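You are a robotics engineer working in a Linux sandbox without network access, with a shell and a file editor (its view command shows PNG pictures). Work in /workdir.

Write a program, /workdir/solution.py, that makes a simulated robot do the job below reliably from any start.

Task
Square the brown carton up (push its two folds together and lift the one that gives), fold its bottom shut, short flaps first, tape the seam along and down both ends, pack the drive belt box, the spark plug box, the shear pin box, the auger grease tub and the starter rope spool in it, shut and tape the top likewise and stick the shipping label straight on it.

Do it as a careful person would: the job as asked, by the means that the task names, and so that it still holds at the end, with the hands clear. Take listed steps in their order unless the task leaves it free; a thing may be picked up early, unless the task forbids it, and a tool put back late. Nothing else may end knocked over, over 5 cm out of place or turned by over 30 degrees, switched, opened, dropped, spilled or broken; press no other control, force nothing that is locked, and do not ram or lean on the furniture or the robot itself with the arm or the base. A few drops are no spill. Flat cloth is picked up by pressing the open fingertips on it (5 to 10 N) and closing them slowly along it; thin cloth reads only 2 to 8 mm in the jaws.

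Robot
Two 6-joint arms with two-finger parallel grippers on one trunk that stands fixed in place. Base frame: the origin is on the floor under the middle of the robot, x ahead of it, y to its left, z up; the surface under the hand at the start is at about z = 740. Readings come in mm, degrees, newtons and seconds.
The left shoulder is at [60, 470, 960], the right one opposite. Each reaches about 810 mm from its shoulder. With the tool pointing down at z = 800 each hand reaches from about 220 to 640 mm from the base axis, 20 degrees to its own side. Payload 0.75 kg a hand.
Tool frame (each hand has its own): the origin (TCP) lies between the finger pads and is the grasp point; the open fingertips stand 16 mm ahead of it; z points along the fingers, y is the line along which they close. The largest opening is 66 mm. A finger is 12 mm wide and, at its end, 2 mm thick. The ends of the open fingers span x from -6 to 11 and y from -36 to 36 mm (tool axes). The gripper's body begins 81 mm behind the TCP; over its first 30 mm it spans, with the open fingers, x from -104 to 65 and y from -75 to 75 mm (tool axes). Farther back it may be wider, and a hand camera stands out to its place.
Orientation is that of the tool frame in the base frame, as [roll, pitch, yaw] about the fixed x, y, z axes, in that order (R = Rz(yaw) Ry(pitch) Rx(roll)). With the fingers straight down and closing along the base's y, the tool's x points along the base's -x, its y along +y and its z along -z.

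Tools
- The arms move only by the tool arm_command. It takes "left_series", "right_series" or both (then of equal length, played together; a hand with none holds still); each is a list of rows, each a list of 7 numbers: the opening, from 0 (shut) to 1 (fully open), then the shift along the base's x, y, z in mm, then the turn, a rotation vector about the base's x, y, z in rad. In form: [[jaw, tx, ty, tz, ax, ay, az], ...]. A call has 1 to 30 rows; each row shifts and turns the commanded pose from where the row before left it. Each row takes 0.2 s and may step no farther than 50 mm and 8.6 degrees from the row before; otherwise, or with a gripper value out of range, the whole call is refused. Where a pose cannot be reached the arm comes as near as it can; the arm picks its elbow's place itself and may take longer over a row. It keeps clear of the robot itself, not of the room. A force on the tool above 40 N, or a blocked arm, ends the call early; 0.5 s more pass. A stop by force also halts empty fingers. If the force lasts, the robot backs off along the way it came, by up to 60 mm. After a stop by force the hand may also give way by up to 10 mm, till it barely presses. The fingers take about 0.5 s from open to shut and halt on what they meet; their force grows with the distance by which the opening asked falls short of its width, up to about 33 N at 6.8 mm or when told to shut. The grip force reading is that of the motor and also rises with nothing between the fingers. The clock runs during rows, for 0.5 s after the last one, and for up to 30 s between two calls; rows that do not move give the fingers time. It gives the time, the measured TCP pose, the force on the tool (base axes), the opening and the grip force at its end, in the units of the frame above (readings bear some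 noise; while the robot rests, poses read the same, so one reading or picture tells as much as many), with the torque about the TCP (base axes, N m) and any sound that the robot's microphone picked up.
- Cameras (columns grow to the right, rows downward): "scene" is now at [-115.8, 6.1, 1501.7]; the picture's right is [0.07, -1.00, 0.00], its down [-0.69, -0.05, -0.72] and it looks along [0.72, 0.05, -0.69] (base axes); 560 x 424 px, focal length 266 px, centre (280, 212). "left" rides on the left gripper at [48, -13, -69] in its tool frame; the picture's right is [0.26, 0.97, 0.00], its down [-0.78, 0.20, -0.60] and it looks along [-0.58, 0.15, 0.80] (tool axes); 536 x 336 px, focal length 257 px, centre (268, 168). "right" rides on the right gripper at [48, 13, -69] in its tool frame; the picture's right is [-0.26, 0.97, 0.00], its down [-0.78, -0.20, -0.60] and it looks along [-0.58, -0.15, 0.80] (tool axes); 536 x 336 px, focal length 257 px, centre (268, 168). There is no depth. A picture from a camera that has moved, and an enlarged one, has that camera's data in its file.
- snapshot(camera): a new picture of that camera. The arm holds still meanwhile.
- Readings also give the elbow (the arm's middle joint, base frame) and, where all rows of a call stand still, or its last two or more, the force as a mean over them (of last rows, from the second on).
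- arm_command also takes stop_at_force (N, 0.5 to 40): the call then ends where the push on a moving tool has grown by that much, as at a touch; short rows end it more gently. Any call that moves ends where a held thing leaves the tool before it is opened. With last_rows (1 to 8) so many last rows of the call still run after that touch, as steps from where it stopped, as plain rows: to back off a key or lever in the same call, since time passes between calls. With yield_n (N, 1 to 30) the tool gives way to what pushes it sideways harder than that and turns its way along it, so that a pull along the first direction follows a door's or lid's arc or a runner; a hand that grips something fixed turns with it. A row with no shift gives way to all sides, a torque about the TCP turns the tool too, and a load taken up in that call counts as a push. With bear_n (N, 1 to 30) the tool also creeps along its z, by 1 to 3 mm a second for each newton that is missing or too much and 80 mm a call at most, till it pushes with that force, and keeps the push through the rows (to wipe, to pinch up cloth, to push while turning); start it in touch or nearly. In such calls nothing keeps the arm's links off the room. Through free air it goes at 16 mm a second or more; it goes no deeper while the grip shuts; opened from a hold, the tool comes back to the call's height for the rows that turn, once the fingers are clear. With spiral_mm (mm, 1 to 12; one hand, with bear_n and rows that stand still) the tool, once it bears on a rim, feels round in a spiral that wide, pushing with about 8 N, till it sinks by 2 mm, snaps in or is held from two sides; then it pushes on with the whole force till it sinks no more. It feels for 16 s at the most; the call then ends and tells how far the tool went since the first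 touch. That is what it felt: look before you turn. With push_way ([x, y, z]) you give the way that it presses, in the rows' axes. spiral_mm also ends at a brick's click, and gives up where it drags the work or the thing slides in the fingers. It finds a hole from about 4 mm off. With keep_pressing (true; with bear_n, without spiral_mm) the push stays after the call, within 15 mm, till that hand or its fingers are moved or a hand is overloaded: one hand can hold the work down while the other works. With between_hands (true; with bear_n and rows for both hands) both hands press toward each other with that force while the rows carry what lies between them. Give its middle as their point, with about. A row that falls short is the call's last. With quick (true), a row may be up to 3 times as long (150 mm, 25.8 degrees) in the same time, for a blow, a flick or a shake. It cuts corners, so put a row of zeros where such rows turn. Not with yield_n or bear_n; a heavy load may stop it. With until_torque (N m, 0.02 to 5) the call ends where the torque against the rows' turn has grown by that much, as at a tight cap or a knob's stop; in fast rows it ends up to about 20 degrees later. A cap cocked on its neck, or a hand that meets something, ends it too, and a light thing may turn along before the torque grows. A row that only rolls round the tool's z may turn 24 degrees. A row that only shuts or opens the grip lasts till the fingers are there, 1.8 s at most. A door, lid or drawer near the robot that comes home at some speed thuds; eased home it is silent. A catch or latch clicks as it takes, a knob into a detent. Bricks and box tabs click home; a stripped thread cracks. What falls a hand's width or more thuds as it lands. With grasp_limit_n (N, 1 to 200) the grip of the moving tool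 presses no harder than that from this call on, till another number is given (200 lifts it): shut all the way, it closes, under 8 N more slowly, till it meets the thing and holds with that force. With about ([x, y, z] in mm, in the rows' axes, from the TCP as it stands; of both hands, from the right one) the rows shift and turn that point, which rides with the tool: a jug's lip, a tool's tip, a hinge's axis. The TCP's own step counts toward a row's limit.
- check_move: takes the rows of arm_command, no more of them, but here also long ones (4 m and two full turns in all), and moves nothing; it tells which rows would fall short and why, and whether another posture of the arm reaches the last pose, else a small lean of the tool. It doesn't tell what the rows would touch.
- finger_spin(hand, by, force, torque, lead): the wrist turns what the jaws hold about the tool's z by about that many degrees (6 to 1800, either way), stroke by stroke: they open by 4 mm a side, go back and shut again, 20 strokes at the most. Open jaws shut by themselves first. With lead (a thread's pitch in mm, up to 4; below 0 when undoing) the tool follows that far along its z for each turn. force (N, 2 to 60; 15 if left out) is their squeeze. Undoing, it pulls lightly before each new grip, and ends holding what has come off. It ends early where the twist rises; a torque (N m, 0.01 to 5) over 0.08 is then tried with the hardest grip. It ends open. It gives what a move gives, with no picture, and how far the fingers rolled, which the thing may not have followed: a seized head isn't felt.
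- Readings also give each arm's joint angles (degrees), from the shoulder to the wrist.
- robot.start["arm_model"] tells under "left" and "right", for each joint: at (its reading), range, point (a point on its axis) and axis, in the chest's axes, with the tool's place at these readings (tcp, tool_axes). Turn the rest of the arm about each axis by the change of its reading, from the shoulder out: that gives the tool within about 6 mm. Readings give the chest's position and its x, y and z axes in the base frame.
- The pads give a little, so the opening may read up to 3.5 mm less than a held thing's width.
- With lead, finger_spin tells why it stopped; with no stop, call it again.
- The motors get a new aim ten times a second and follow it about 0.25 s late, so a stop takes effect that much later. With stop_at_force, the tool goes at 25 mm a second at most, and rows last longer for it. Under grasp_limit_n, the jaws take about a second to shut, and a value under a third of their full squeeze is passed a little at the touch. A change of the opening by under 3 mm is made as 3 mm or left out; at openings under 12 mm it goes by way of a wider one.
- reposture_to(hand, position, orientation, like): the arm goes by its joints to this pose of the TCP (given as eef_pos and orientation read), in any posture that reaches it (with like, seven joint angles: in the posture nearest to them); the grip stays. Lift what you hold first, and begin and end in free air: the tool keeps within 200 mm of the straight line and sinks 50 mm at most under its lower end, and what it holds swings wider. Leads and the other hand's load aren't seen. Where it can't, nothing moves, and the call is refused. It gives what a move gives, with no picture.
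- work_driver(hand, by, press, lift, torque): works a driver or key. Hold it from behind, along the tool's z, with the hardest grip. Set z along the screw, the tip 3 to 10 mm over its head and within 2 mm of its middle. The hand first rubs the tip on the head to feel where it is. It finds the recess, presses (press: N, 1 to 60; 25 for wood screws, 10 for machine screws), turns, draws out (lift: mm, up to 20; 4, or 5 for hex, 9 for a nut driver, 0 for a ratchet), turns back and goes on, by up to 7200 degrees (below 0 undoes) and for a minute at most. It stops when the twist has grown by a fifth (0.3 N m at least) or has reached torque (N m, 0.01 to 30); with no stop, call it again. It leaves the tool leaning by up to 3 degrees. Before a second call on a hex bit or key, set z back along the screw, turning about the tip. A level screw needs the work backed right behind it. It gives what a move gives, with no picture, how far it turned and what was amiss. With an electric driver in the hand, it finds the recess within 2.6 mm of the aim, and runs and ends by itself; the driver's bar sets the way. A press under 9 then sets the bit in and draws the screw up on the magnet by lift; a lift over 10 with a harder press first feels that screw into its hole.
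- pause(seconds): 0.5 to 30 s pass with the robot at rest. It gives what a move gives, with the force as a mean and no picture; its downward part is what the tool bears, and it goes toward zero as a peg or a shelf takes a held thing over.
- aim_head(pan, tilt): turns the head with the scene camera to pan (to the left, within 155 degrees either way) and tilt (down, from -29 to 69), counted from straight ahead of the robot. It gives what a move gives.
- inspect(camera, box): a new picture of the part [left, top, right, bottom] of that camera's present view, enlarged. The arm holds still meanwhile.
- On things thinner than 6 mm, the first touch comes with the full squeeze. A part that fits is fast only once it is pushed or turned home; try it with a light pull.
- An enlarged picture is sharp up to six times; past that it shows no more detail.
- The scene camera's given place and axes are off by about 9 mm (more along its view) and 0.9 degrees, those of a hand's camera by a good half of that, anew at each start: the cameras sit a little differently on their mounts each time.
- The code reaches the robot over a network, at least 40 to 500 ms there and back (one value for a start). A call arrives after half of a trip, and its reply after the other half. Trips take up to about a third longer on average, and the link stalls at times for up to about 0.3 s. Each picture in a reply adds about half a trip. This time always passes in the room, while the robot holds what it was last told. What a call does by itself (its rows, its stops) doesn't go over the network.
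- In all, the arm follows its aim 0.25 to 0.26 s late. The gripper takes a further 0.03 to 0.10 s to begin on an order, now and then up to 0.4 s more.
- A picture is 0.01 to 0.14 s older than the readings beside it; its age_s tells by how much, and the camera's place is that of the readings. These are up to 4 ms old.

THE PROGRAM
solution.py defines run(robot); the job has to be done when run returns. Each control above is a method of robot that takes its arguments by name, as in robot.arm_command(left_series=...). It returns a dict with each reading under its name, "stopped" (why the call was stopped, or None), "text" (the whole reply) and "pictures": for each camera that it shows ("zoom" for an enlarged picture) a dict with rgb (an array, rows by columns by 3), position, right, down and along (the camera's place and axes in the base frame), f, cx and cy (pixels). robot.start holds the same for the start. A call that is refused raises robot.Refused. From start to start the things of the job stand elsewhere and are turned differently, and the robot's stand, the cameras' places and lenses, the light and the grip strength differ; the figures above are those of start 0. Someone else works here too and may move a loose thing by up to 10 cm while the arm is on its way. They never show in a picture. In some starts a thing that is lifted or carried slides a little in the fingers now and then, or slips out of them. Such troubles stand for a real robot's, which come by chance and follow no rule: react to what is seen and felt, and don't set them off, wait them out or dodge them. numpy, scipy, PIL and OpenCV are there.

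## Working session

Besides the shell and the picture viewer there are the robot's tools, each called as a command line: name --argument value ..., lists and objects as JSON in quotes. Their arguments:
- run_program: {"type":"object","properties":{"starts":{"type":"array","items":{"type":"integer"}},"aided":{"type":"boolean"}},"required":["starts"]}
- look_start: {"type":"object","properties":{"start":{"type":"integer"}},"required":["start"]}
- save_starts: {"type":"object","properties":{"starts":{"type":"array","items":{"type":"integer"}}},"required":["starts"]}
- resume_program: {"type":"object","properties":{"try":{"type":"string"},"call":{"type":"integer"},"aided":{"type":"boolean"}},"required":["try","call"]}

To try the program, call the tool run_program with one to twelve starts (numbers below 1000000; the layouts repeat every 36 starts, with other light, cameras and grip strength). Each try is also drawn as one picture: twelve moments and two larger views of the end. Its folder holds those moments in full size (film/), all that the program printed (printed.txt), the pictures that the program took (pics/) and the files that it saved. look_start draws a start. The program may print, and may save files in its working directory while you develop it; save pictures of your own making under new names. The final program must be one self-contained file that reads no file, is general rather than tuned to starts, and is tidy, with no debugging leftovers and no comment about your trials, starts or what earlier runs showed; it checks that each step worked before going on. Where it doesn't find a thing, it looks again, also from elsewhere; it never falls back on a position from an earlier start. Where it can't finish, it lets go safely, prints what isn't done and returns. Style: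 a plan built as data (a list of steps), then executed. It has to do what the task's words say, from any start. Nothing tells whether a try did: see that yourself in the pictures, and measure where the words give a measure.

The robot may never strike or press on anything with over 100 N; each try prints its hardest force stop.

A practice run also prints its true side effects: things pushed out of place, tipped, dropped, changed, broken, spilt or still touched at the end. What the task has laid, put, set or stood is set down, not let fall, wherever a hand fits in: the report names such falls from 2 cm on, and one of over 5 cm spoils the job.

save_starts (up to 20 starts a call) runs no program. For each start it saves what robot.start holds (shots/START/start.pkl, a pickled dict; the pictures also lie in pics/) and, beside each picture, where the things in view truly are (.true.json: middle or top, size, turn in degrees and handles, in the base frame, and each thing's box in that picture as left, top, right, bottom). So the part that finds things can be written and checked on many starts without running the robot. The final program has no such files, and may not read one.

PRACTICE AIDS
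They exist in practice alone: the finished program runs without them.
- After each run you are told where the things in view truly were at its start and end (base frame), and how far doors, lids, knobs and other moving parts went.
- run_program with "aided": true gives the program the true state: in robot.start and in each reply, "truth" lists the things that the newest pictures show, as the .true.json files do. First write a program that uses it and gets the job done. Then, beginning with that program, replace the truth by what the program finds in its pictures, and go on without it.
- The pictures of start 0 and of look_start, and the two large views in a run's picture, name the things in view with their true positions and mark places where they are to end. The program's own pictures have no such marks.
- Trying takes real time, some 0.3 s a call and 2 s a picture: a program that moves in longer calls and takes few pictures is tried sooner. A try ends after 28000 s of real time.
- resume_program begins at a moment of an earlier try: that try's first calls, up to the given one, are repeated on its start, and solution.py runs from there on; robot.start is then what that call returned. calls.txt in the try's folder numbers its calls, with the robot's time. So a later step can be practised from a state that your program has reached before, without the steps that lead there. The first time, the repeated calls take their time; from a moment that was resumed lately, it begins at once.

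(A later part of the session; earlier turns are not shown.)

```bash
cd /workdir; ls; wc -l s2/*.py; cat mk.sh
```

```text
b.sh
cal0.py
cal1.py
cal2.py
cal3.py
cal4.py
dbg.py
fr.py
jh.py
lay.py
mk.sh
mock.py
mock2.py
mont.py
old
ortho.py
pics
runs
s2
sc1.py
scan2.py
scan3.py
scan4.py
scan5.py
scan6.py
scan7.py
scan_tape.py
scanp.py
shots
show.sh
showm.sh
solution.py
src
st.py
st2.py
start0
t_cal.py
v
  272 s2/a_kin.py
  243 s2/b_rig.py
  178 s2/c_sight.py
  143 s2/d_things.py
   68 s2/e_eyes.py
   11 s2/f_find.py
  623 s2/g_job.py
   65 s2/h_plan.py
  200 s2/z_dev.py
 1803 total
#!/bin/bash
# [R=run dir prefix] mk.sh "dict(...)" : development build;  mk.sh final
cd /workdir
if [ "$1" = final ]; then cat s2/[a-h]_*.py > solution.py; else
{ cat s2/[a-h]_*.py; echo; echo "OPT = ${1:-dict()}"; cat s2/z_dev.py; [ -n "$X" ] && cat $X
if [ -n "$R" ]; then python3 -c "
import base64,zlib,glob
print('STATES =',repr(base64.b64encode(zlib.compress(open(glob.glob('runs/$R*/states.pkl')[0],'rb').read()))))"; fi; } > ${O:-solution.py}; fi
python3 -c "import ast;ast.parse(open('${O:-solution.py}').read())"
```

```bash
cd /workdir; cat s2/a_kin.py
```

```text
"""Sets up a flat carton, tapes its bottom, packs it, tapes its top and labels it, with two arms."""

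import itertools
from collections import namedtuple

import cv2
import numpy as np
from scipy.optimize import least_squares
from scipy.spatial import cKDTree
from scipy.spatial.transform import Rotation

X, Y, Z = np.eye(3)
HANDS = ('left', 'right')
TABLE = 740.0
TIP = 16.0
OPENING = 66.0


class Stuck(Exception):
    """A step cannot be done or did not work."""


# ---------------------------------------------------------------- geometry

def vec(*v):
    return np.array(v, float)


def length(v):
    return np.linalg.norm(v, axis=-1)


def unit(v):
    return np.asarray(v, float) / length(v)


def cos(degrees):
    return np.cos(np.radians(degrees))


def sin(degrees):
    return np.sin(np.radians(degrees))


def rotvec(R):
    return Rotation.from_matrix(R).as_rotvec()


def from_rotvec(v):
    return Rotation.from_rotvec(v).as_matrix()


def turn(axis, degrees):
    return from_rotvec(unit(axis) * np.radians(degrees))


def heading(degrees):
    return vec(cos(degrees), sin(degrees), 0)


def azimuth(v):
    return np.degrees(np.arctan2(v[..., 1], v[..., 0]))


def wrap(a, period=360.0):
    return (a + period / 2) % period - period / 2


def axes(z, y):
    """Tool orientation with the fingers along z, closing (as nearly as can be) along y."""
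    z = unit(z)
    y = unit(y - z * (y @ z))
    return np.column_stack([np.cross(y, z), y, z])


def leaning(way, degrees):
    """The direction that points down and, by so many degrees, along a level way."""
    return way * sin(degrees) - Z * cos(degrees)


class Pose:
    """A rigid placement, or a run of them: position p (mm) and orientation R."""

    def __init__(self, p, R=np.eye(3)):
        self.p, self.R = np.array(p, float), np.array(R, float)

    def __matmul__(self, other):
        if isinstance(other, Pose):
            return Pose(self @ other.p, self.R @ other.R)
        return self.p + np.asarray(other, float) @ self.R.T

    def __getitem__(self, i):
        return Pose(self.p[i], self.R[i])

    @property
    def yaw(self):
        return azimuth(self.R[:, 0])

    def inv(self):
        return Pose(-self.R.T @ self.p, self.R.T)

    def shifted(self, d):
        return Pose(self.p + d, self.R)

    def turned(self, axis, degrees, about=None):
        about = self.p if about is None else about
        Q = turn(axis, degrees)
        return Pose(about + Q @ (self.p - about), Q @ self.R)

    def toward(self, other, t):
        t = np.asarray(t, float)[..., None]
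        return Pose(self.p + t * (other.p - self.p), from_rotvec(t * rotvec(other.R @ self.R.T)) @ self.R)

    def gap(self, other):
        """Millimetres and degrees to another pose."""
        cosine = (np.sum(self.R * other.R) - 1) / 2
        return length(other.p - self.p), np.degrees(np.arccos(np.clip(cosine, -1, 1)))

    def backed(self, distance):
        return self.shifted(-distance * self.R[:, 2])

    def rolled(self, degrees=180):
        return self.turned(self.R[:, 2], degrees)


def level(x, y, z, yaw):
    return Pose([x, y, z], turn(Z, yaw))


def tip_pose(point, R):
    """Tool pose that puts the middle of the fingertips at a point."""
    return Pose(point, R).backed(TIP)


def subdivide(paths, step, turn_step):
    """Runs of poses, a small step apart, that take the hands through their waypoints together."""
    runs = {h: [p[0].toward(p[0], [0])] for h, p in paths.items()}
    for i in range(1, max(map(len, paths.values()))):
        legs = {h: (p[min(i, len(p)) - 1], p[min(i, len(p) - 1)]) for h, p in paths.items()}
        n = max(1, int(np.ceil(max(max(vec(*a.gap(b)) / [step, turn_step]) for a, b in legs.values()) - 1e-3)))
        for h, (a, b) in legs.items():
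            runs[h].append(a.toward(b, np.arange(1, n + 1) / n))
    return {h: Pose(np.concatenate([r.p for r in run]), np.concatenate([r.R for r in run])) for h, run in runs.items()}


# ---------------------------------------------------------------- arm kinematics

SHOULDER = {'left': vec(60, 470, 960), 'right': vec(60, -470, 960)}
MIRROR = {'left': vec(-1, 1, 1, -1, 1, -1), 'right': np.ones(6)}
UPPER, UPPER_LEAN, FORE, HAND = 305.85, 11.227, 300.0, 199.7
JOINT_LOW = vec(-175, -104, UPPER_LEAN + 6, -175, -105, -175)
JOINT_HIGH = vec(175, 70, 178, 175, 126, 175)
WRIST_TO_TOOL = np.array([[0, 0, 1.0], [0, 1, 0], [-1, 0, 0]])


def about_axis(i, degrees):
    j, k = (i + 1) % 3, (i + 2) % 3
    R = np.zeros(np.shape(degrees) + (3, 3))
    R[..., i, i] = 1
    R[..., j, j] = R[..., k, k] = cos(degrees)
    R[..., k, j], R[..., j, k] = sin(degrees), -sin(degrees)
    return R


def limbs(hand, joints):
    """Tool pose, elbow and wrist for six joint angles, or for a run of them."""
    q = (joints * MIRROR[hand]).T
    waist = about_axis(2, q[0])
    elbow = SHOULDER[hand] + (waist @ about_axis(1, q[1] + UPPER_LEAN))[..., 2] * UPPER
    fore = waist @ about_axis(1, q[1] + q[2] - 90)
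    wrist = elbow + fore[..., 0] * FORE
    R = fore @ about_axis(0, q[3]) @ about_axis(1, q[4]) @ about_axis(0, q[5]) @ WRIST_TO_TOOL
    return Pose(wrist + HAND * R[..., 2], R), elbow, wrist


def forward(hand, joints):
    return limbs(hand, joints)[0]


def inverse(hand, pose, bend):
    """Elbow-up joint angles with the wrist bent one way (1) or the other (-1); the arm stretches where it is too short."""
    w = pose.p - HAND * pose.R[..., 2] - SHOULDER[hand]
    d = length(w)

    def corner(a, b, opposite):
        return np.degrees(np.arccos(np.clip((a * a + b * b - opposite * opposite) / (2 * a * b), -1, 1)))

    q0 = azimuth(w)
    q1 = np.degrees(np.arccos(w[..., 2] / d)) - corner(UPPER, d, FORE) - UPPER_LEAN
    q2 = 180 - corner(UPPER, FORE, d) + UPPER_LEAN
    M = about_axis(1, 90 - q1 - q2) @ about_axis(2, -q0) @ pose.R @ WRIST_TO_TOOL.T
    q3 = np.arctan2(bend * M[..., 1, 0], -bend * M[..., 2, 0])
    q4 = bend * np.arccos(np.clip(M[..., 0, 0], -1, 1))
    q5 = np.arctan2(bend * M[..., 0, 1], bend * M[..., 0, 2])
    return np.stack([q0, q1, q2, *np.degrees([q3, q4, q5])], -1) * MIRROR[hand]


def follow(hand, run, bend):
    """Joint angles along a run of poses, without jumps of a whole turn."""
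    return np.degrees(np.unwrap(np.radians(inverse(hand, run, bend)), axis=0))


def slack(q):
    """Degrees left to the nearest joint limit or to the outstretched elbow."""
    return min((q - JOINT_LOW).min(), (JOINT_HIGH - q).min())


def radial(hand, point):
    """The level direction from a shoulder to a point."""
    return heading(azimuth(point - SHOULDER[hand]))


# ---------------------------------------------------------------- keeping clear

def grid(*values):
    return np.array(list(itertools.product(*values)), float)


# The gripper behind the fingers as balls (x, y, z, radius) in the tool's axes.
GRIPPER = np.vstack([grid((-18, 18), (-40, -15, 15, 40), (-91, -101), [10]),
                     grid((-12, 12), (-65, 65), (-91, -101), [10]),
                     grid((-94, -70, -45), (-12, 12), (-93, -105), [10]),
                     [[50, 0, -82, 16], [0, 0, -135, 33], [0, 0, -170, 36], [0, 0, -200, 40]]])
FINGER = grid((4, 18, 32, 46, 60, 75), (-1, 1), (-1, 1))
LINK_BALLS = 8


def placed(run, balls):
    """Balls given in the tool's axes, at each pose of a run."""
    middles = run.p[..., None, :] + balls[:, :3] @ np.swapaxes(run.R, -1, -2)
    return np.concatenate([middles, np.broadcast_to(balls[:, 3:], (*middles.shape[:-1], 1))], -1)


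def arm_balls(hand, joints, width):
    """Balls that cover the fingers and the rest of an arm, at each posture of a run."""
    run, elbow, wrist = limbs(hand, np.atleast_2d(joints))
    back, across, side = FINGER.T
    fingers = np.c_[across * (3 + 0.42 * np.minimum(back, 60)), side * (width / 2 + 0.445 * np.minimum(back, 70) - 1),
                    TIP - back, np.full(len(back), 3)]
    links = np.stack([elbow + t * (wrist - elbow) for t in np.linspace(0, 1, LINK_BALLS)], 1)
    links = np.concatenate([links, np.full((*links.shape[:2], 1), 34)], -1)
    return placed(run, fingers), np.concatenate([placed(run, GRIPPER), links], 1)


class Block:
    """A box-shaped obstacle."""

    def __init__(self, pose, size):
        self.pose, self.half = pose, vec(*size) / 2

    def distance(self, points):
        d = np.abs((points - self.pose.p) @ self.pose.R) - self.half
        return length(np.maximum(d, 0)) + np.minimum(d.max(-1), 0)


def clearance(balls, blocks):
    """For each posture of a run, the least room between its balls and some blocks."""
    room = np.full(len(balls), 999.0)
    for block in blocks:
        room = np.minimum(room, (block.distance(balls[..., :3]) - balls[..., 3]).min(1))
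    return room


def between(balls, others):
    """For each posture of a run, the least room between the balls of two arms."""
    apart = length(balls[:, :, None, :3] - others[:, None, :, :3])
    return (apart - balls[:, :, None, 3] - others[:, None, :, 3]).min((1, 2))


BENCH = Block(Pose([400, 0, TABLE - 100]), (2000, 3000, 200))
STAND = Block(Pose([-93, 0, 740]), (600, 1600, 204))
SHOULDERS = {hand: Block(Pose(p - 70 * Z), (130, 130, 240)) for hand, p in SHOULDER.items()}
```

```bash
cd /workdir; cat s2/b_rig.py
```

```text
# ---------------------------------------------------------------- moving the arms

FRICTION = vec(0.17, 0.93, 0.38, 0.2, 0.22, 0.15)  # degrees by which each joint trails its command
COMPLIANCE = vec(0.3, 0.25, 0.22, 0.5, 0.3, 2.0)  # degrees for each newton metre
HOME = vec(5, -15, 110, 0, 80, 0)
NO_FORCE = np.zeros(3)

Way = namedtuple('Way', 'score margin path postures')


def give(hand, q, force):
    """Degrees by which each joint has to be told to go beyond its place for the tool to push with a force."""
    moves = (forward(hand, q + 0.01 * np.eye(6)).p - forward(hand, q).p) / 0.01
    return COMPLIANCE * np.degrees(moves @ force) / 1000


def joint_track(hand, postures):
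    """Postures a row apart that go by the joints through the given ones."""
    track = [postures[0]]
    for a, b in zip(postures, postures[1:]):
        run = forward(hand, np.linspace(a, b, 9))
        shift, spin = np.max([run[i].gap(run[i + 1]) for i in range(8)], axis=0) * 8
        track += list(np.linspace(a, b, 2 + int(max(shift / 40, spin / 7.5, np.abs(b - a).max() / 10)))[1:])
    return np.array(track)


class Arm:
    """What is known of one arm and its hand."""

    def __init__(self):
        self.offset = np.zeros(6)  # true joint angles less the readings
        self.mount = np.zeros(6)  # true place of the hand camera against the given one
        self.aim = None  # the posture that it was last sent to, while it presses on something
        self.lag, self.strain = np.zeros(6), np.zeros(6)
        self.opening = OPENING
        self.load = 0.0
        self.held = np.zeros((0, 4))  # balls around what it holds, in the tool's axes


class Rig:
    """The two arms. Goals are true poses; joint offsets, friction and softness are made up for in the rows."""

    def __init__(self, robot):
        self.robot = robot
        self.reply = dict(robot.start)
        self.arms = {h: Arm() for h in HANDS}
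        self.sounds = ''

    def call(self, name, **arguments):
        try:
            reply = getattr(self.robot, name)(**arguments)
        except self.robot.Refused as refusal:
            raise Stuck(f'{name} was refused: {refusal}') from None
        self.reply.update(reply)
        self.sounds += str(reply.get('heard') or '')
        return reply

    def read_joints(self, hand):
        """The motors' angles, refined by the finer reading of the tool's pose."""
        q = np.delete(self.reply[hand + '_joint angles'], 2)
        R = Rotation.from_euler('xyz', self.reply[hand + '_orientation'], degrees=True).as_matrix()
        finer = wrap(inverse(hand, Pose(self.reply[hand + '_eef_pos'], R), np.sign(q[4]) or 1) - q)
        return q + finer if np.abs(finer).max() < 1 else q

    def joints(self, hand):
        return self.read_joints(hand) + self.arms[hand].offset

    def pose(self, hand):
        return forward(hand, self.joints(hand))

    def tip(self, hand):
        return self.pose(hand) @ (TIP * Z)

    def width(self, hand):
        return self.reply[hand + '_width']

    def aim(self, hand):
        return self.joints(hand) if self.arms[hand].aim is None else self.arms[hand].aim

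    def goal(self, hand):
        """Where the hand is, or is meant to be while it presses."""
        return forward(hand, self.aim(hand))

    def commands(self, hand, track, push):
        """Poses to command along a track of true postures, building up a push (N) over the first rows."""
        arm = self.arms[hand]
        lag, strain, out = arm.lag, arm.strain, [track[0] + arm.strain + arm.lag]
        for i in range(1, len(track)):
            change = (give(hand, track[i], push + arm.load * Z) - strain) / max(1, min(4, len(track)) - i)
            strain = strain + change
            lag = np.clip(lag + 6 * (track[i] - track[i - 1] + change), -FRICTION, FRICTION)
            out.append(track[i] + strain + lag)
        arm.lag, arm.strain = lag, strain
        run = forward(hand, np.array(out) - arm.offset)
        return [run[i] for i in range(len(out))]

    def drive(self, tracks, push):
        """Plays tracks of postures together; a stop or a row that falls short raises Stuck."""
        runs = subdivide({h: self.commands(h, t, push.get(h, NO_FORCE)) for h, t in tracks.items()}, 49, 8.5)
        rows = {h + '_series': np.c_[np.full(len(run.p) - 1, self.arms[h].opening / OPENING), np.diff(run.p, axis=0),
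                                     rotvec(run.R[1:] @ run.R[:-1].transpose(0, 2, 1))].tolist() for h, run in runs.items()}
        for h, track in tracks.items():
            self.arms[h].aim = track[-1] if h in push else None
        for i in range(0, len(next(iter(rows.values()))), 30):
            reply = self.call('arm_command', **{name: series[i:i + 30] for name, series in rows.items()})
            if reply['stopped'] or 'out of reach' in reply['text']:
                for h in tracks:
                    self.arms[h].aim, self.arms[h].lag, self.arms[h].strain = None, np.zeros(6), np.zeros(6)
                raise Stuck(f'a move ended early: {reply["stopped"] or "out of reach"}')

    def move(self, paths, step=25.0, push=None, jaws=None, rest=0):
        """Moves hands along straight lines through waypoints; push gives the force of each hand that is in touch."""
        paths, push, jaws = {h: p if isinstance(p, list) else [p] for h, p in paths.items()}, push or {}, jaws or {}
        for h in (*push, *jaws):
            paths.setdefault(h, [self.goal(h)])
        tracks = {}
        for h, run in subdivide({h: [self.goal(h)] + p for h, p in paths.items()}, step, min(6.5, step / 2)).items():
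            track = follow(h, run, np.sign(self.aim(h)[4]))
            track += 360 * np.round((self.aim(h) - track[0]) / 360)
            if slack(track) < min(-5, slack(track[0]) - 1):
                raise Stuck(f'the {h} hand cannot reach {np.round(run.p[-1])}')
            tracks[h] = np.vstack([track] + [track[-1]] * rest)
        for h, opening in jaws.items():
            self.arms[h].opening = opening
        self.drive(tracks, push)

    def press(self, push, rest=3):
        self.move({}, push=push, rest=rest)

    def grip(self, jaws):
        self.move({}, jaws=jaws, rest=3)

    def settle(self, goals, within=2.0):
        """Corrects free hands until they are within some millimetres of their goals."""
        for _ in range(3):
            off = {h: g for h, g in goals.items() if max(self.pose(h).gap(g)) > within}
            if off:
                self.move(off)

    def balls(self, hand, track, opening=None):
        """Balls around the fingers with what they hold, and around the rest of the arm."""
        arm = self.arms[hand]
        fingers, body = arm_balls(hand, track, arm.opening if opening is None else opening)
        return np.concatenate([fingers, placed(forward(hand, np.atleast_2d(track)), arm.held)], 1), body

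    def room(self, hand, track, blocks):
        """For each posture of a track, the room to the blocks and to the other arm where it is now."""
        other = HANDS[1 - HANDS.index(hand)]
        balls, others = (np.concatenate(self.balls(*arm), 1) for arm in ((hand, track), (other, self.joints(other))))
        return np.min([clearance(balls, blocks), clearance(balls[:, :-LINK_BALLS], [SHOULDERS[hand]]), between(balls, others)], axis=0)

    def travel(self, hand, q, blocks, opening=None):
        """Takes a hand through free air to a posture, by its joints, over whatever is in the way."""
        arm, now = self.arms[hand], self.joints(hand)
        if np.abs(now - q).max() < 2.5 and opening in (None, arm.opening):
            return
        arm.opening = arm.opening if opening is None else opening

        def raised(posture, degrees):
            return posture - degrees * np.eye(6)[1]

        def drawn_in(posture, lift):
            return np.r_[raised(HOME, lift)[:3], posture[3:]]

        lifts = [(8, 0), (0, 8), (8, 8), (18, 0), (0, 18), (18, 18), (30, 30)]
        detours = [[]] + [[raised(now, a), raised(q, b)] for a, b in lifts]
        detours += [[raised(now, a), drawn_in(now, a), drawn_in(q, a), raised(q, a)] for a in (0, 12, 25)]
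        best = -np.inf, None
        for detour in detours:
            track = joint_track(hand, [now, *detour, q])
            room, ramp = self.room(hand, track, [BENCH, *blocks]), 2.0 * np.arange(len(track)) - 4
            wanted = np.minimum(25, np.minimum(room[0] + ramp, room[-1] + ramp[::-1]))
            if room.min() >= min(5, room[0] - 5, room[-1] - 5) and (room - wanted).min() > best[0]:
                best = (room - wanted).min(), track
            if best[0] >= 0:
                break
        track = best[1]
        if track is None:
            raise Stuck(f'the {hand} hand has no free way')
        if now[4] * np.sign(q[4]) < 6:
            bend = track[:, 4] * np.sign(q[4])
            before, after = np.sum(bend < -14), min(np.sum(bend < 14), len(track) - 1)
            if before > 1:
                self.drive({hand: track[:before]}, {})
            self.reposture(hand, track[after])
            track = joint_track(hand, [self.joints(hand), *track[after:]])
        self.drive({hand: track}, {})

    def reposture(self, hand, q):
        """Swings the wrist through its straight position, which rows cannot do."""
        arm, now = self.arms[hand], self.joints(hand)
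        pose = forward(hand, q - arm.offset)
        self.call('reposture_to', hand=hand, position=pose.p.tolist(), like=np.insert(q - arm.offset, 2, 0).tolist(),
                  orientation=Rotation.from_matrix(pose.R).as_euler('xyz', degrees=True).tolist())
        arm.aim, arm.lag, arm.strain = None, FRICTION * np.sign(q - now), np.zeros(6)

    def ways(self, hand, options, blocks, touched, opening, enough, breadth=0):
        """The best ways for a hand to follow one of some paths, given as (cost, waypoints); a low score is good.

        The margin is the least of the joints' slack and the room left. The fingers may meet the bench and the touched blocks.
        """
        found = []
        for cost, path in sorted(options, key=lambda option: option[0]):
            if found and cost - enough > min(way.score for way in found) + breadth:
                break
            corners = Pose([p.p for p in path], [p.R for p in path])
            for bend in (1, -1):
                postures = inverse(hand, corners, bend)
                if slack(postures) < -2:
                    continue
                track = follow(hand, subdivide({hand: path}, 30, 12)[hand], bend)
                read = track - self.arms[hand].offset
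                margin = min(enough, slack(read) - 1, slack(track) + 2, (bend * read[:, 4]).min() - 12)
                if margin > 0:
                    fingers, body = self.balls(hand, track, opening)
                    margin = min(margin, clearance(fingers, blocks).min(), clearance(body, [BENCH, *blocks, *touched]).min(),
                                 clearance(body[:, :-LINK_BALLS], [SHOULDERS[hand]]).min())
                if margin > 0:
                    found.append(Way(cost + 0.005 * np.abs(track[0] - HOME).sum() + (bend < 0) - margin, margin, path, postures))
        return sorted(found, key=lambda way: way.score)

    def choose(self, variants, blocks, touched, openings, enough=12.0):
        """Among variants, each {hand: options}, the best {hand: way} in which the arms keep clear of each other."""
        found = []
        for variant in variants:
            ways = []
            for hand, options in variant.items():
                ways.append(self.ways(hand, options, blocks, touched, openings[hand], enough, 8 * (len(variant) - 1)) if all(ways) else [])
            found += [(sum(way.score for way in together), dict(zip(variant, together))) for together in itertools.product(*ways)]
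        best = np.inf, None
        for score, choice in sorted(found, key=lambda pair: pair[0]):
            if score - enough >= best[0]:
                break
            steps = np.arange(max(len(way.path) for way in choice.values()))
            balls = [np.concatenate(self.balls(h, way.postures.take(steps, 0, mode='clip'), openings[h]), 1) for h, way in choice.items()]
            gap = min(enough, between(*balls).min() - 3) if len(balls) == 2 else enough
            if gap > 0 and score - gap < best[0]:
                best = score - gap, choice
        if best[1] is None:
            raise Stuck('the hands cannot get there')
        return best[1]
```

```bash
cd /workdir; cat s2/c_sight.py s2/d_things.py s2/e_eyes.py s2/f_find.py
```

```text
# ---------------------------------------------------------------- pictures

class View:
    """A picture with the place of its camera (columns of R: right, down, along)."""

    def __init__(self, picture):
        self.rgb = np.asarray(picture['rgb'])
        self.f, self.middle = picture['f'], vec(picture['cx'], picture['cy']) - 0.5
        given = np.column_stack([picture['right'], picture['down'], picture['along']])
        self.place = self.given = Pose(picture['position'], Rotation.from_matrix(given).as_matrix())

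    def pixels(self, points):
        d = (np.asarray(points, float) - self.place.p) @ self.place.R
        return self.middle + self.f * d[..., :2] / np.maximum(d[..., 2:], 1e-3)

    def rays(self, pixels):
        """Directions, in the camera's axes, through pixels."""
        flat = (np.asarray(pixels, float) - self.middle) / self.f
        return np.concatenate([flat, np.ones_like(flat[..., :1])], -1)

    def holds(self, pixels, margin=2):
        return np.all((pixels > margin) & (pixels < vec(*self.rgb.shape[1::-1]) - 1 - margin), -1)


def on_level(place, rays, z=TABLE):
    """Where rays from a camera meet a level plane."""
    d = rays @ place.R.T
    return place.p + d * ((z - place.p[2]) / np.minimum(d[..., 2:], -1e-3))


def nudged(place, change):
    """A camera's place after a small shift (mm) and turn (degrees) in its own axes."""
    return place @ Pose(change[:3], from_rotvec(np.radians(change[3:])))


def sample(image, pixels):
    pixels = np.asarray(pixels, np.float32)
    return cv2.remap(image, pixels[..., 0], pixels[..., 1], cv2.INTER_LINEAR, borderMode=cv2.BORDER_REPLICATE)


def blur(image, sigma):
    return cv2.GaussianBlur(image, (0, 0), sigma)


def grown(mask, radius):
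    """A mask widened, or with a radius under zero narrowed, by so many pixels."""
    disc = cv2.getStructuringElement(cv2.MORPH_ELLIPSE, (2 * abs(radius) + 1,) * 2)
    return (cv2.dilate if radius > 0 else cv2.erode)(mask.astype(np.uint8), disc) > 0


def tones(rgb):
    """Log brightness, red against green and green against blue."""
    r, g, b = np.moveaxis(np.log(rgb.astype(np.float32) + 8), -1, 0)
    return np.stack([(r + g + b) / 3, r - g, g - b], -1)


# ---------------------------------------------------------------- calibration on the grain of the bench

# The bench as seen from above, a millimetre to the pixel: rows run along x, columns along y.
CORNER = vec(140, -760, TABLE)
CHART = CORNER + np.moveaxis(np.indices((660, 1520, 1)), 0, -1)[:, :, 0]
MID_BENCH = (np.abs(CHART[..., 0] - 475) < 215) & (np.abs(CHART[..., 1]) < 600)


def wood_grain(view, likely):
    """The fine pattern of the bare wood that a view shows, free of light and shade, and where that wood is."""
    pattern, bare = np.zeros(likely.shape, np.float32), np.zeros(likely.shape, bool)
    coarse = CHART[::10, ::10]
    cells = 10 * np.argwhere(view.holds(view.pixels(coarse)) & (length(coarse - view.place.p) < 2 * (view.place.p[2] - TABLE)))
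    if len(cells) < 80:
        return pattern, bare
    window = tuple(slice(a, b + 1) for a, b in zip(cells.min(0), cells.max(0)))
    pixels = view.pixels(CHART[window])
    chart = sample(view.rgb, pixels)
    seen = view.holds(pixels) & (length(CHART[window] - view.place.p) < 2 * (view.place.p[2] - TABLE))
    lit = seen & likely[window] & (chart.max(-1) > 90)
    if lit.sum() < 5000:
        return pattern, bare
    tone = blur(tones(chart), 1.5)
    tone -= np.median(tone[lit & (tone[..., 0] > np.percentile(tone[lit, 0], 85) - 0.25)], axis=0)
    wood = seen & (np.abs(tone[..., 0] + 0.05) < 0.33) & (np.abs(tone[..., 1]) < 0.06) & (np.abs(tone[..., 2]) < 0.16)
    wood = grown(grown(grown(wood, 6), -15), 5) & grown(seen, -4)
    light, weight = tones(chart)[..., 0] * wood, wood.astype(np.float32)
    fine, broad = (blur(light, s) / (blur(weight, s) + 1e-6) for s in (1.3, 6))
    pattern[window], bare[window] = np.tanh((fine - broad) / 0.04) * wood, wood
    return pattern, bare


class Grain:
    """The pattern of the bench top as the scene camera shows it, to which the hand cameras are tied."""

    def __init__(self, views):
        patterns, bare = np.sum([wood_grain(view, MID_BENCH) for view in views], axis=0, dtype=np.float32)
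        self.pattern, self.bare, self.place = patterns / np.maximum(bare, 1), bare > 0, views[0].place

    def swung(self, view, own, reach):
        """A camera's place, turned by up to so many degrees so that the grain it shows lies best on the pattern."""
        cells = np.argwhere(np.abs(own) > 0.25)
        cells = tuple(cells[np.random.default_rng(0).permutation(len(cells))[:1000]].T)
        rays = ((CHART[cells] - view.place.p) @ view.place.R).astype(np.float32)
        target, best = blur(self.pattern, 1.5), (0.0, view.place)
        across = np.arange(-reach, reach + 0.1, 0.6)
        for roll in np.arange(-reach, reach + 0.1, 1.2):
            turns = view.place.R @ from_rotvec(np.radians(grid(across, across, [roll])))
            d = rays @ turns.transpose(0, 2, 1).astype(np.float32)
            hits = d[..., :2] * (np.float32(TABLE - view.place.p[2]) / d[..., 2:]) + (view.place.p - CORNER)[:2].astype(np.float32)
            scores = sample(target, hits[..., ::-1]) @ own[cells]
            if scores.max() > best[0]:
                best = scores.max(), Pose(view.place.p, turns[scores.argmax()])
        return best[1]

    def matches(self, own, own_bare, reach, half=20):
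        """Patches found in both patterns: their points in each, and weights that tell how sure each direction is."""
        found, edge = [], half + reach
        filled = cv2.blur((own_bare & self.bare).astype(np.float32), (2 * half + 1, 2 * half + 1))
        for i, j in edge + half * np.argwhere(filled[edge:-edge:half, edge:-edge:half] > 0.7):
            fit = cv2.matchTemplate(self.pattern[i - edge:i + edge + 1, j - edge:j + edge + 1],
                                    own[i - half:i + half + 1, j - half:j + half + 1], cv2.TM_CCOEFF_NORMED)
            a, b = np.unravel_index(fit.argmax(), fit.shape)
            if fit[a, b] < 0.6 or not (0 < a < 2 * reach and 0 < b < 2 * reach):
                continue
            c = fit[a - 1:a + 2, b - 1:b + 2].astype(float)
            twist = (c[0, 2] + c[2, 0] - c[0, 0] - c[2, 2]) / 4
            bend, ways = np.linalg.eigh([[2 * c[1, 1] - c[0, 1] - c[2, 1], twist], [twist, 2 * c[1, 1] - c[1, 0] - c[1, 2]]])
            slope = vec(c[2, 1] - c[0, 1], c[1, 2] - c[1, 0]) / 2
            peak = vec(a, b) - reach + np.clip(ways @ (ways.T @ slope / np.maximum(bend, 0.01)), -1, 1)
            weight = (ways * np.sqrt(np.maximum(bend - 0.008, 0) / (1.05 - fit[a, b]))).T
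            found.append((CHART[i, j], CHART[i, j] + [*peak, 0], weight))
        return [np.array(column) for column in zip(*found)] if len(found) >= 15 else None

    def tie(self, view, reach):
        """Rays of a hand camera and of the scene camera that meet on the bench, with their weights; None if unsure."""
        own, own_bare = wood_grain(view, self.bare)
        if own_bare.sum() < 8000:
            return None
        view.place = self.swung(view, own, reach)
        for search in (9, 4):
            found = self.matches(*wood_grain(view, self.bare), search)
            if found is None:
                return None
            rays, (points, weights) = view.rays(view.pixels(found[0])), found[1:]
            change = least_squares(lambda c: np.r_[misses(nudged(view.place, c), rays, points, weights).ravel(), c / 30],
                                   np.zeros(6), loss='cauchy', f_scale=0.5).x
            view.place = nudged(view.place, change)
        good = length(misses(view.place, rays, points, weights)) < 1.0
        if good.sum() < max(15, 0.6 * len(good)):
            return None
        return rays[good], (points[good] - self.place.p) @ self.place.R, weights[good]


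def misses(place, rays, points, weights):
    return np.einsum('nij,nj->ni', weights, (on_level(place, rays) - points)[:, :2])


# How far the joints, a hand camera's mount (twice) and the scene camera may be from what is given for them.
ARM_DOUBT = vec(1.5, 1.5, 1.5, 3, 3, 3, 4, 4, 6, 0.5, 0.5, 0.5)
DOUBT = np.r_[ARM_DOUBT, ARM_DOUBT, 7, 7, 18, 0.9, 0.9, 0.9]


def calibrate(ties, scene):
    """Joint offsets and camera mounts of both arms, and the scene camera's error, that make the ties agree."""
    def tie_misses(x):
        for hand, joints, mount, rays, scene_rays, weights in ties:
            own = x[12 * HANDS.index(hand):][:12]
            place = nudged(forward(hand, joints + own[:6]) @ mount, own[6:])
            yield misses(place, rays, on_level(nudged(scene, x[24:]), scene_rays), weights).ravel()

    def residuals(x):
        return np.concatenate([x / DOUBT] + [m * t / np.sqrt(len(m) + 60) for m, t in zip(tie_misses(x), trust)])

    x = np.zeros(30)
    for _ in range(5):
        spread = np.array([np.sqrt(np.mean(m ** 2)) for m in tie_misses(x)])
        trust = 5 / np.median(spread) / (1 + (spread / np.median(spread) / 2) ** 2)
        x = least_squares(residuals, x, x_scale=DOUBT, max_nfev=3).x
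    return x


# ---------------------------------------------------------------- the things on the bench

LONG, SHORT, WALL, FLAP, BOARD = 220.0, 150.0, 101.0, 76.0, 3.2
SHORT_SIDES, LONG_SIDES = (0, 2), (1, 3)
HALF = vec(LONG / 2 + BOARD, SHORT / 2 + BOARD)
ON_FLAPS, UPRIGHT = 916.5, 844.0  # height of the rim
FLAT_TOP, FLOOR = 751.0, 749.0


class Carton:
    """Four walls and eight flaps.

    The frame lies in the middle of the rim that is being worked on, with x along the seam and z out of the opening.
    Sides 0 to 3 face +x, +y, -x and -y; shear is the angle between the walls; flaps count inward from in line with them.
    """

    def __init__(self, rim, shear, flaps, far_flaps):
        self.rim, self.shear, self.flaps, self.far_flaps = rim, shear, vec(*flaps), vec(*far_flaps)

    @classmethod
    def lying(cls, middle, yaw, shear=2.0):
        """The carton on its front wall, with its bottom as the rim."""
        R = np.column_stack([heading(yaw), -Z, heading(yaw + 90)])
        return cls(Pose(vec(*middle[:2], TABLE + BOARD + SHORT / 2 * sin(shear)) + WALL / 2 * R[:, 2], R), shear, [0] * 4, [0] * 4)

    @property
    def middle(self):
        return self.rim @ (-WALL / 2 * Z)

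    @property
    def stands(self):
        return self.rim.R[2, 2] > 0.9

    def at(self, rim):
        return Carton(rim, self.shear, self.flaps, self.far_flaps)

    def facing_left(self):
        """The same carton with its frame turned, if need be, so that side 0 is the one for the left hand."""
        if cos(self.rim.yaw - 125) > 0:
            return self
        return Carton(self.rim.rolled(), self.shear, np.roll(self.flaps, 2), np.roll(self.far_flaps, 2))

    def from_other_end(self):
        order = [0, 3, 2, 1]
        return Carton(self.rim @ Pose(-WALL * Z, turn(X, 180)), 180 - self.shear, self.far_flaps[order], self.flaps[order])

    def wall(self, side):
        """A wall's frame, in the middle of its edge at the rim: x along that edge and y outward."""
        middle = (LONG / 2 * X, SHORT / 2 * heading(self.shear))[side % 2] * (1 if side < 2 else -1)
        R = turn(Z, (self.shear - 180, 0, self.shear, 180)[side])
        return self.rim @ Pose(middle + BOARD / 2 * R[:, 1], R)

    def flap(self, side, angle, far=False):
        """A flap's frame, in the middle of its crease: x along the crease, y out of its outer face, z to its free edge."""
        drop = 4.0 * (side in SHORT_SIDES)
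        crease = Pose((drop - WALL) * Z, turn(Y, 180)) if far else Pose(-drop * Z)
        return self.wall(side) @ crease @ Pose(0 * Z, turn(X, angle))

    def panels(self, without=()):
        """Walls, flaps (but for those on some sides of the rim) and far flaps, as blocks."""
        walls, flaps, far_flaps = [], [], []
        for side, width in enumerate((SHORT, LONG) * 2):
            height = WALL - 8.0 * (side in SHORT_SIDES)
            walls.append(Block(self.wall(side) @ Pose(-WALL / 2 * Z), (width + BOARD, BOARD, height)))
            far_flaps.append(Block(self.flap(side, self.far_flaps[side], True) @ Pose(FLAP / 2 * Z), (width - 4, BOARD, FLAP)))
            if side not in without:
                flaps.append(Block(self.flap(side, self.flaps[side]) @ Pose(FLAP / 2 * Z), (width - 4, BOARD, FLAP)))
        return walls + flaps + far_flaps

    def blocks(self):
        if self.shear < 10:
            return [Block(level(*self.middle, self.rim.yaw), (LONG + SHORT + 4, WALL + 2 * FLAP, 14))]
        return self.panels()


class Good:
    """One of the things to pack: its length, width and height, and its slot (x, y) in the carton."""

    def __init__(self, name, size, slot, is_round=False):
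        self.name, self.size, self.slot, self.is_round = name, vec(*size), slot, is_round
        self.pose = None

    def outline(self):
        """Points on its edges, in its own frame."""
        if self.is_round:
            return np.array([heading(a) + z * Z for a in range(0, 360, 30) for z in (-1, 1)]) * self.size / 2
        return grid(np.linspace(-1, 1, 5), (-1, 1), (-1, 1)) * self.size / 2

    def blocks(self):
        if self.pose is None:
            return []
        if self.is_round:
            return [Block(self.pose.rolled(a), self.size * [0.92, 0.4, 1]) for a in (0, 45, 90, 135)]
        return [Block(self.pose, self.size)]


GOODS = [('drive belt box', (115, 48, 26), (-40, -33)),
         ('spark plug box', (86, 26, 24), (-57, 33)),
         ('shear pin box', (64, 42, 28), (60, -33)),
         ('auger grease tub', (49, 49, 36), (17, 33), True),
         ('starter rope spool', (48, 48, 30), (73, 33), True)]

# The tape gun's frame lies in its roller, with x from the handle to the head and z along the roller's axle.
ROLLER = 12.0
GUN_PARTS = [((-234, 33.5, 0), (120, 22, 32)), ((-105.5, 59.5, 0), (108, 108, 56)), ((-85, 22, 0), (196, 68, 56))]
GUN_BALLS = np.vstack([[[x, 33.5, 0, 18] for x in (-280, -250, -220, -170, -140)],
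                       [[*(vec(-105.5, 59.5, z) + 42 * heading(a)), 12] for a in range(0, 360, 40) for z in (-15, 15)],
                       grid((-70, -35, 0), [0], (-16, 16), [12])])
GUN_GRIP = Pose([-201.6, 33.5, -9.4], axes(leaning(X, 50), -Y))  # the tool in the frame of the gun as it hangs in the jaws


class Gun:
    def __init__(self, pose):
        self.pose = pose  # where it lies, or lay before it was taken
        self.grip = None  # the tool in its frame while it is held

    def blocks(self):
        return [] if self.grip else [Block(self.pose @ Pose(middle), size) for middle, size in GUN_PARTS]


LABEL = vec(114, 76)


class Feeder:
    """The label's feeder; its frame lies in the middle of the waiting label, with x from the label's free end inward."""

    def __init__(self, pose):
        self.pose = pose

    def blocks(self):
        return [Block(self.pose @ Pose([26, 0, -38]), (118, 120, 74))]


class Leaflet:
    """The board with the instructions; its frame lies in the middle of its foot, with x toward its back."""

    def __init__(self, pose):
        self.pose = pose

    def blocks(self):
        return [Block(self.pose @ Pose([96, 0, 132], turn(Y, 36)), (10, 420, 328))]


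# ---------------------------------------------------------------- looking

# Postures from which the hand cameras see the bench at many angles.
SURVEY_POSTURES = {
    'left': [(24, 16, 80, 21, 75, 12), (32, 21, 72, -2, 76, 96), (39, 39, 35, 25, 90, 129), (7, 14, 104, 45, 71, 95),
             (39, 0, 110, -24, 51, 104), (51, -3, 132, -80, 36, -44), (55, 33, 48, -28, 78, -123), (63, 39, 61, -49, 89, -150)],
    'right': [(29, 10, 90, 26, 82, -30), (46, 51, 37, 40, 88, 22), (34, -5, 92, 16, 88, 63), (22, -7, 111, 10, 53, 129),
              (50, 31, 61, -16, 62, 150), (60, 17, 78, 10, 67, 105), (72, 19, 75, -33, 75, -78), (54, 16, 97, -49, 32, -148)]}
UNSEEN = [Block(Pose([450, 0, 780]), (600, 1400, 80)), Leaflet(Pose([590, 0, TABLE])).blocks()[0]]


class Cameras:
    """Takes pictures and gives them with the true places of their cameras."""

    def __init__(self, rig):
        self.rig = rig
        self.scene_error = np.zeros(6)
        self.scene = None

    def whole(self):
        self.scene = View(self.rig.call('snapshot', camera='scene')['pictures']['scene'])
        self.scene.place = nudged(self.scene.given, self.scene_error)
        return self.scene

    def zoom(self, point, radius):
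        """An enlarged picture from the scene camera that shows so many millimetres around a point."""
        size = vec(*self.scene.rgb.shape[1::-1])
        half = np.clip(self.scene.f * radius / ((point - self.scene.place.p) @ self.scene.place.R[:, 2]), 35, 200) * size / size[1]
        middle = np.clip(self.scene.pixels(point), half, size - half)
        box = [int(round(v)) for v in (*(middle - half), *(middle + half))]
        view = View(self.rig.call('inspect', camera='scene', box=box)['pictures']['zoom'])
        view.place = nudged(view.given, self.scene_error)
        return view

    def tiles(self):
        return [self.zoom(vec(x, y, TABLE), 150) for x in (330, 580) for y in (480, 160, -160, -480)]

    def mount(self, hand, view):
        return forward(hand, self.rig.read_joints(hand)).inv() @ view.given

    def from_hand(self, hand):
        view = View(self.rig.call('snapshot', camera=hand)['pictures'][hand])
        view.place = nudged(self.rig.pose(hand) @ self.mount(hand, view), self.rig.arms[hand].mount)
        return view

    def calibrate(self):
        """Finds the joints' offsets and the cameras' true places, by tying what the hands see to what the head sees."""
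        self.rig.call('aim_head', pan=0, tilt=52)
        self.scene_error = np.zeros(6)
        self.whole()
        grain, ties = Grain(self.tiles()), []
        for hand in HANDS:
            for q in SURVEY_POSTURES[hand]:
                self.rig.travel(hand, vec(*q), [STAND, *UNSEEN])
                view = self.from_hand(hand)
                tie = grain.tie(view, 7.2)
                if tie:
                    ties.append((hand, self.rig.read_joints(hand), self.mount(hand, view), *tie))
            self.rig.travel(hand, HOME, [STAND, *UNSEEN])
            if sum(tie[0] == hand for tie in ties) < 4:
                raise Stuck(f'the {hand} camera does not find the bench')
        x = calibrate(ties, grain.place)
        for arm, own in zip(self.rig.arms.values(), x[:24].reshape(2, 12)):
            arm.offset, arm.mount = own[:6], own[6:]
        self.scene_error = x[24:]
        self.whole()


class Eyes:
    """What is known of the things on the bench, and the looks that renew it."""

    def __init__(self, robot):
        self.rig = Rig(robot)
        self.cameras = Cameras(self.rig)
        self.goods = [Good(*good) for good in GOODS]
        self.carton = self.gun = self.feeder = self.leaflet = None
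        self.label = None  # where it sticks, in the frame of the carton's rim
```

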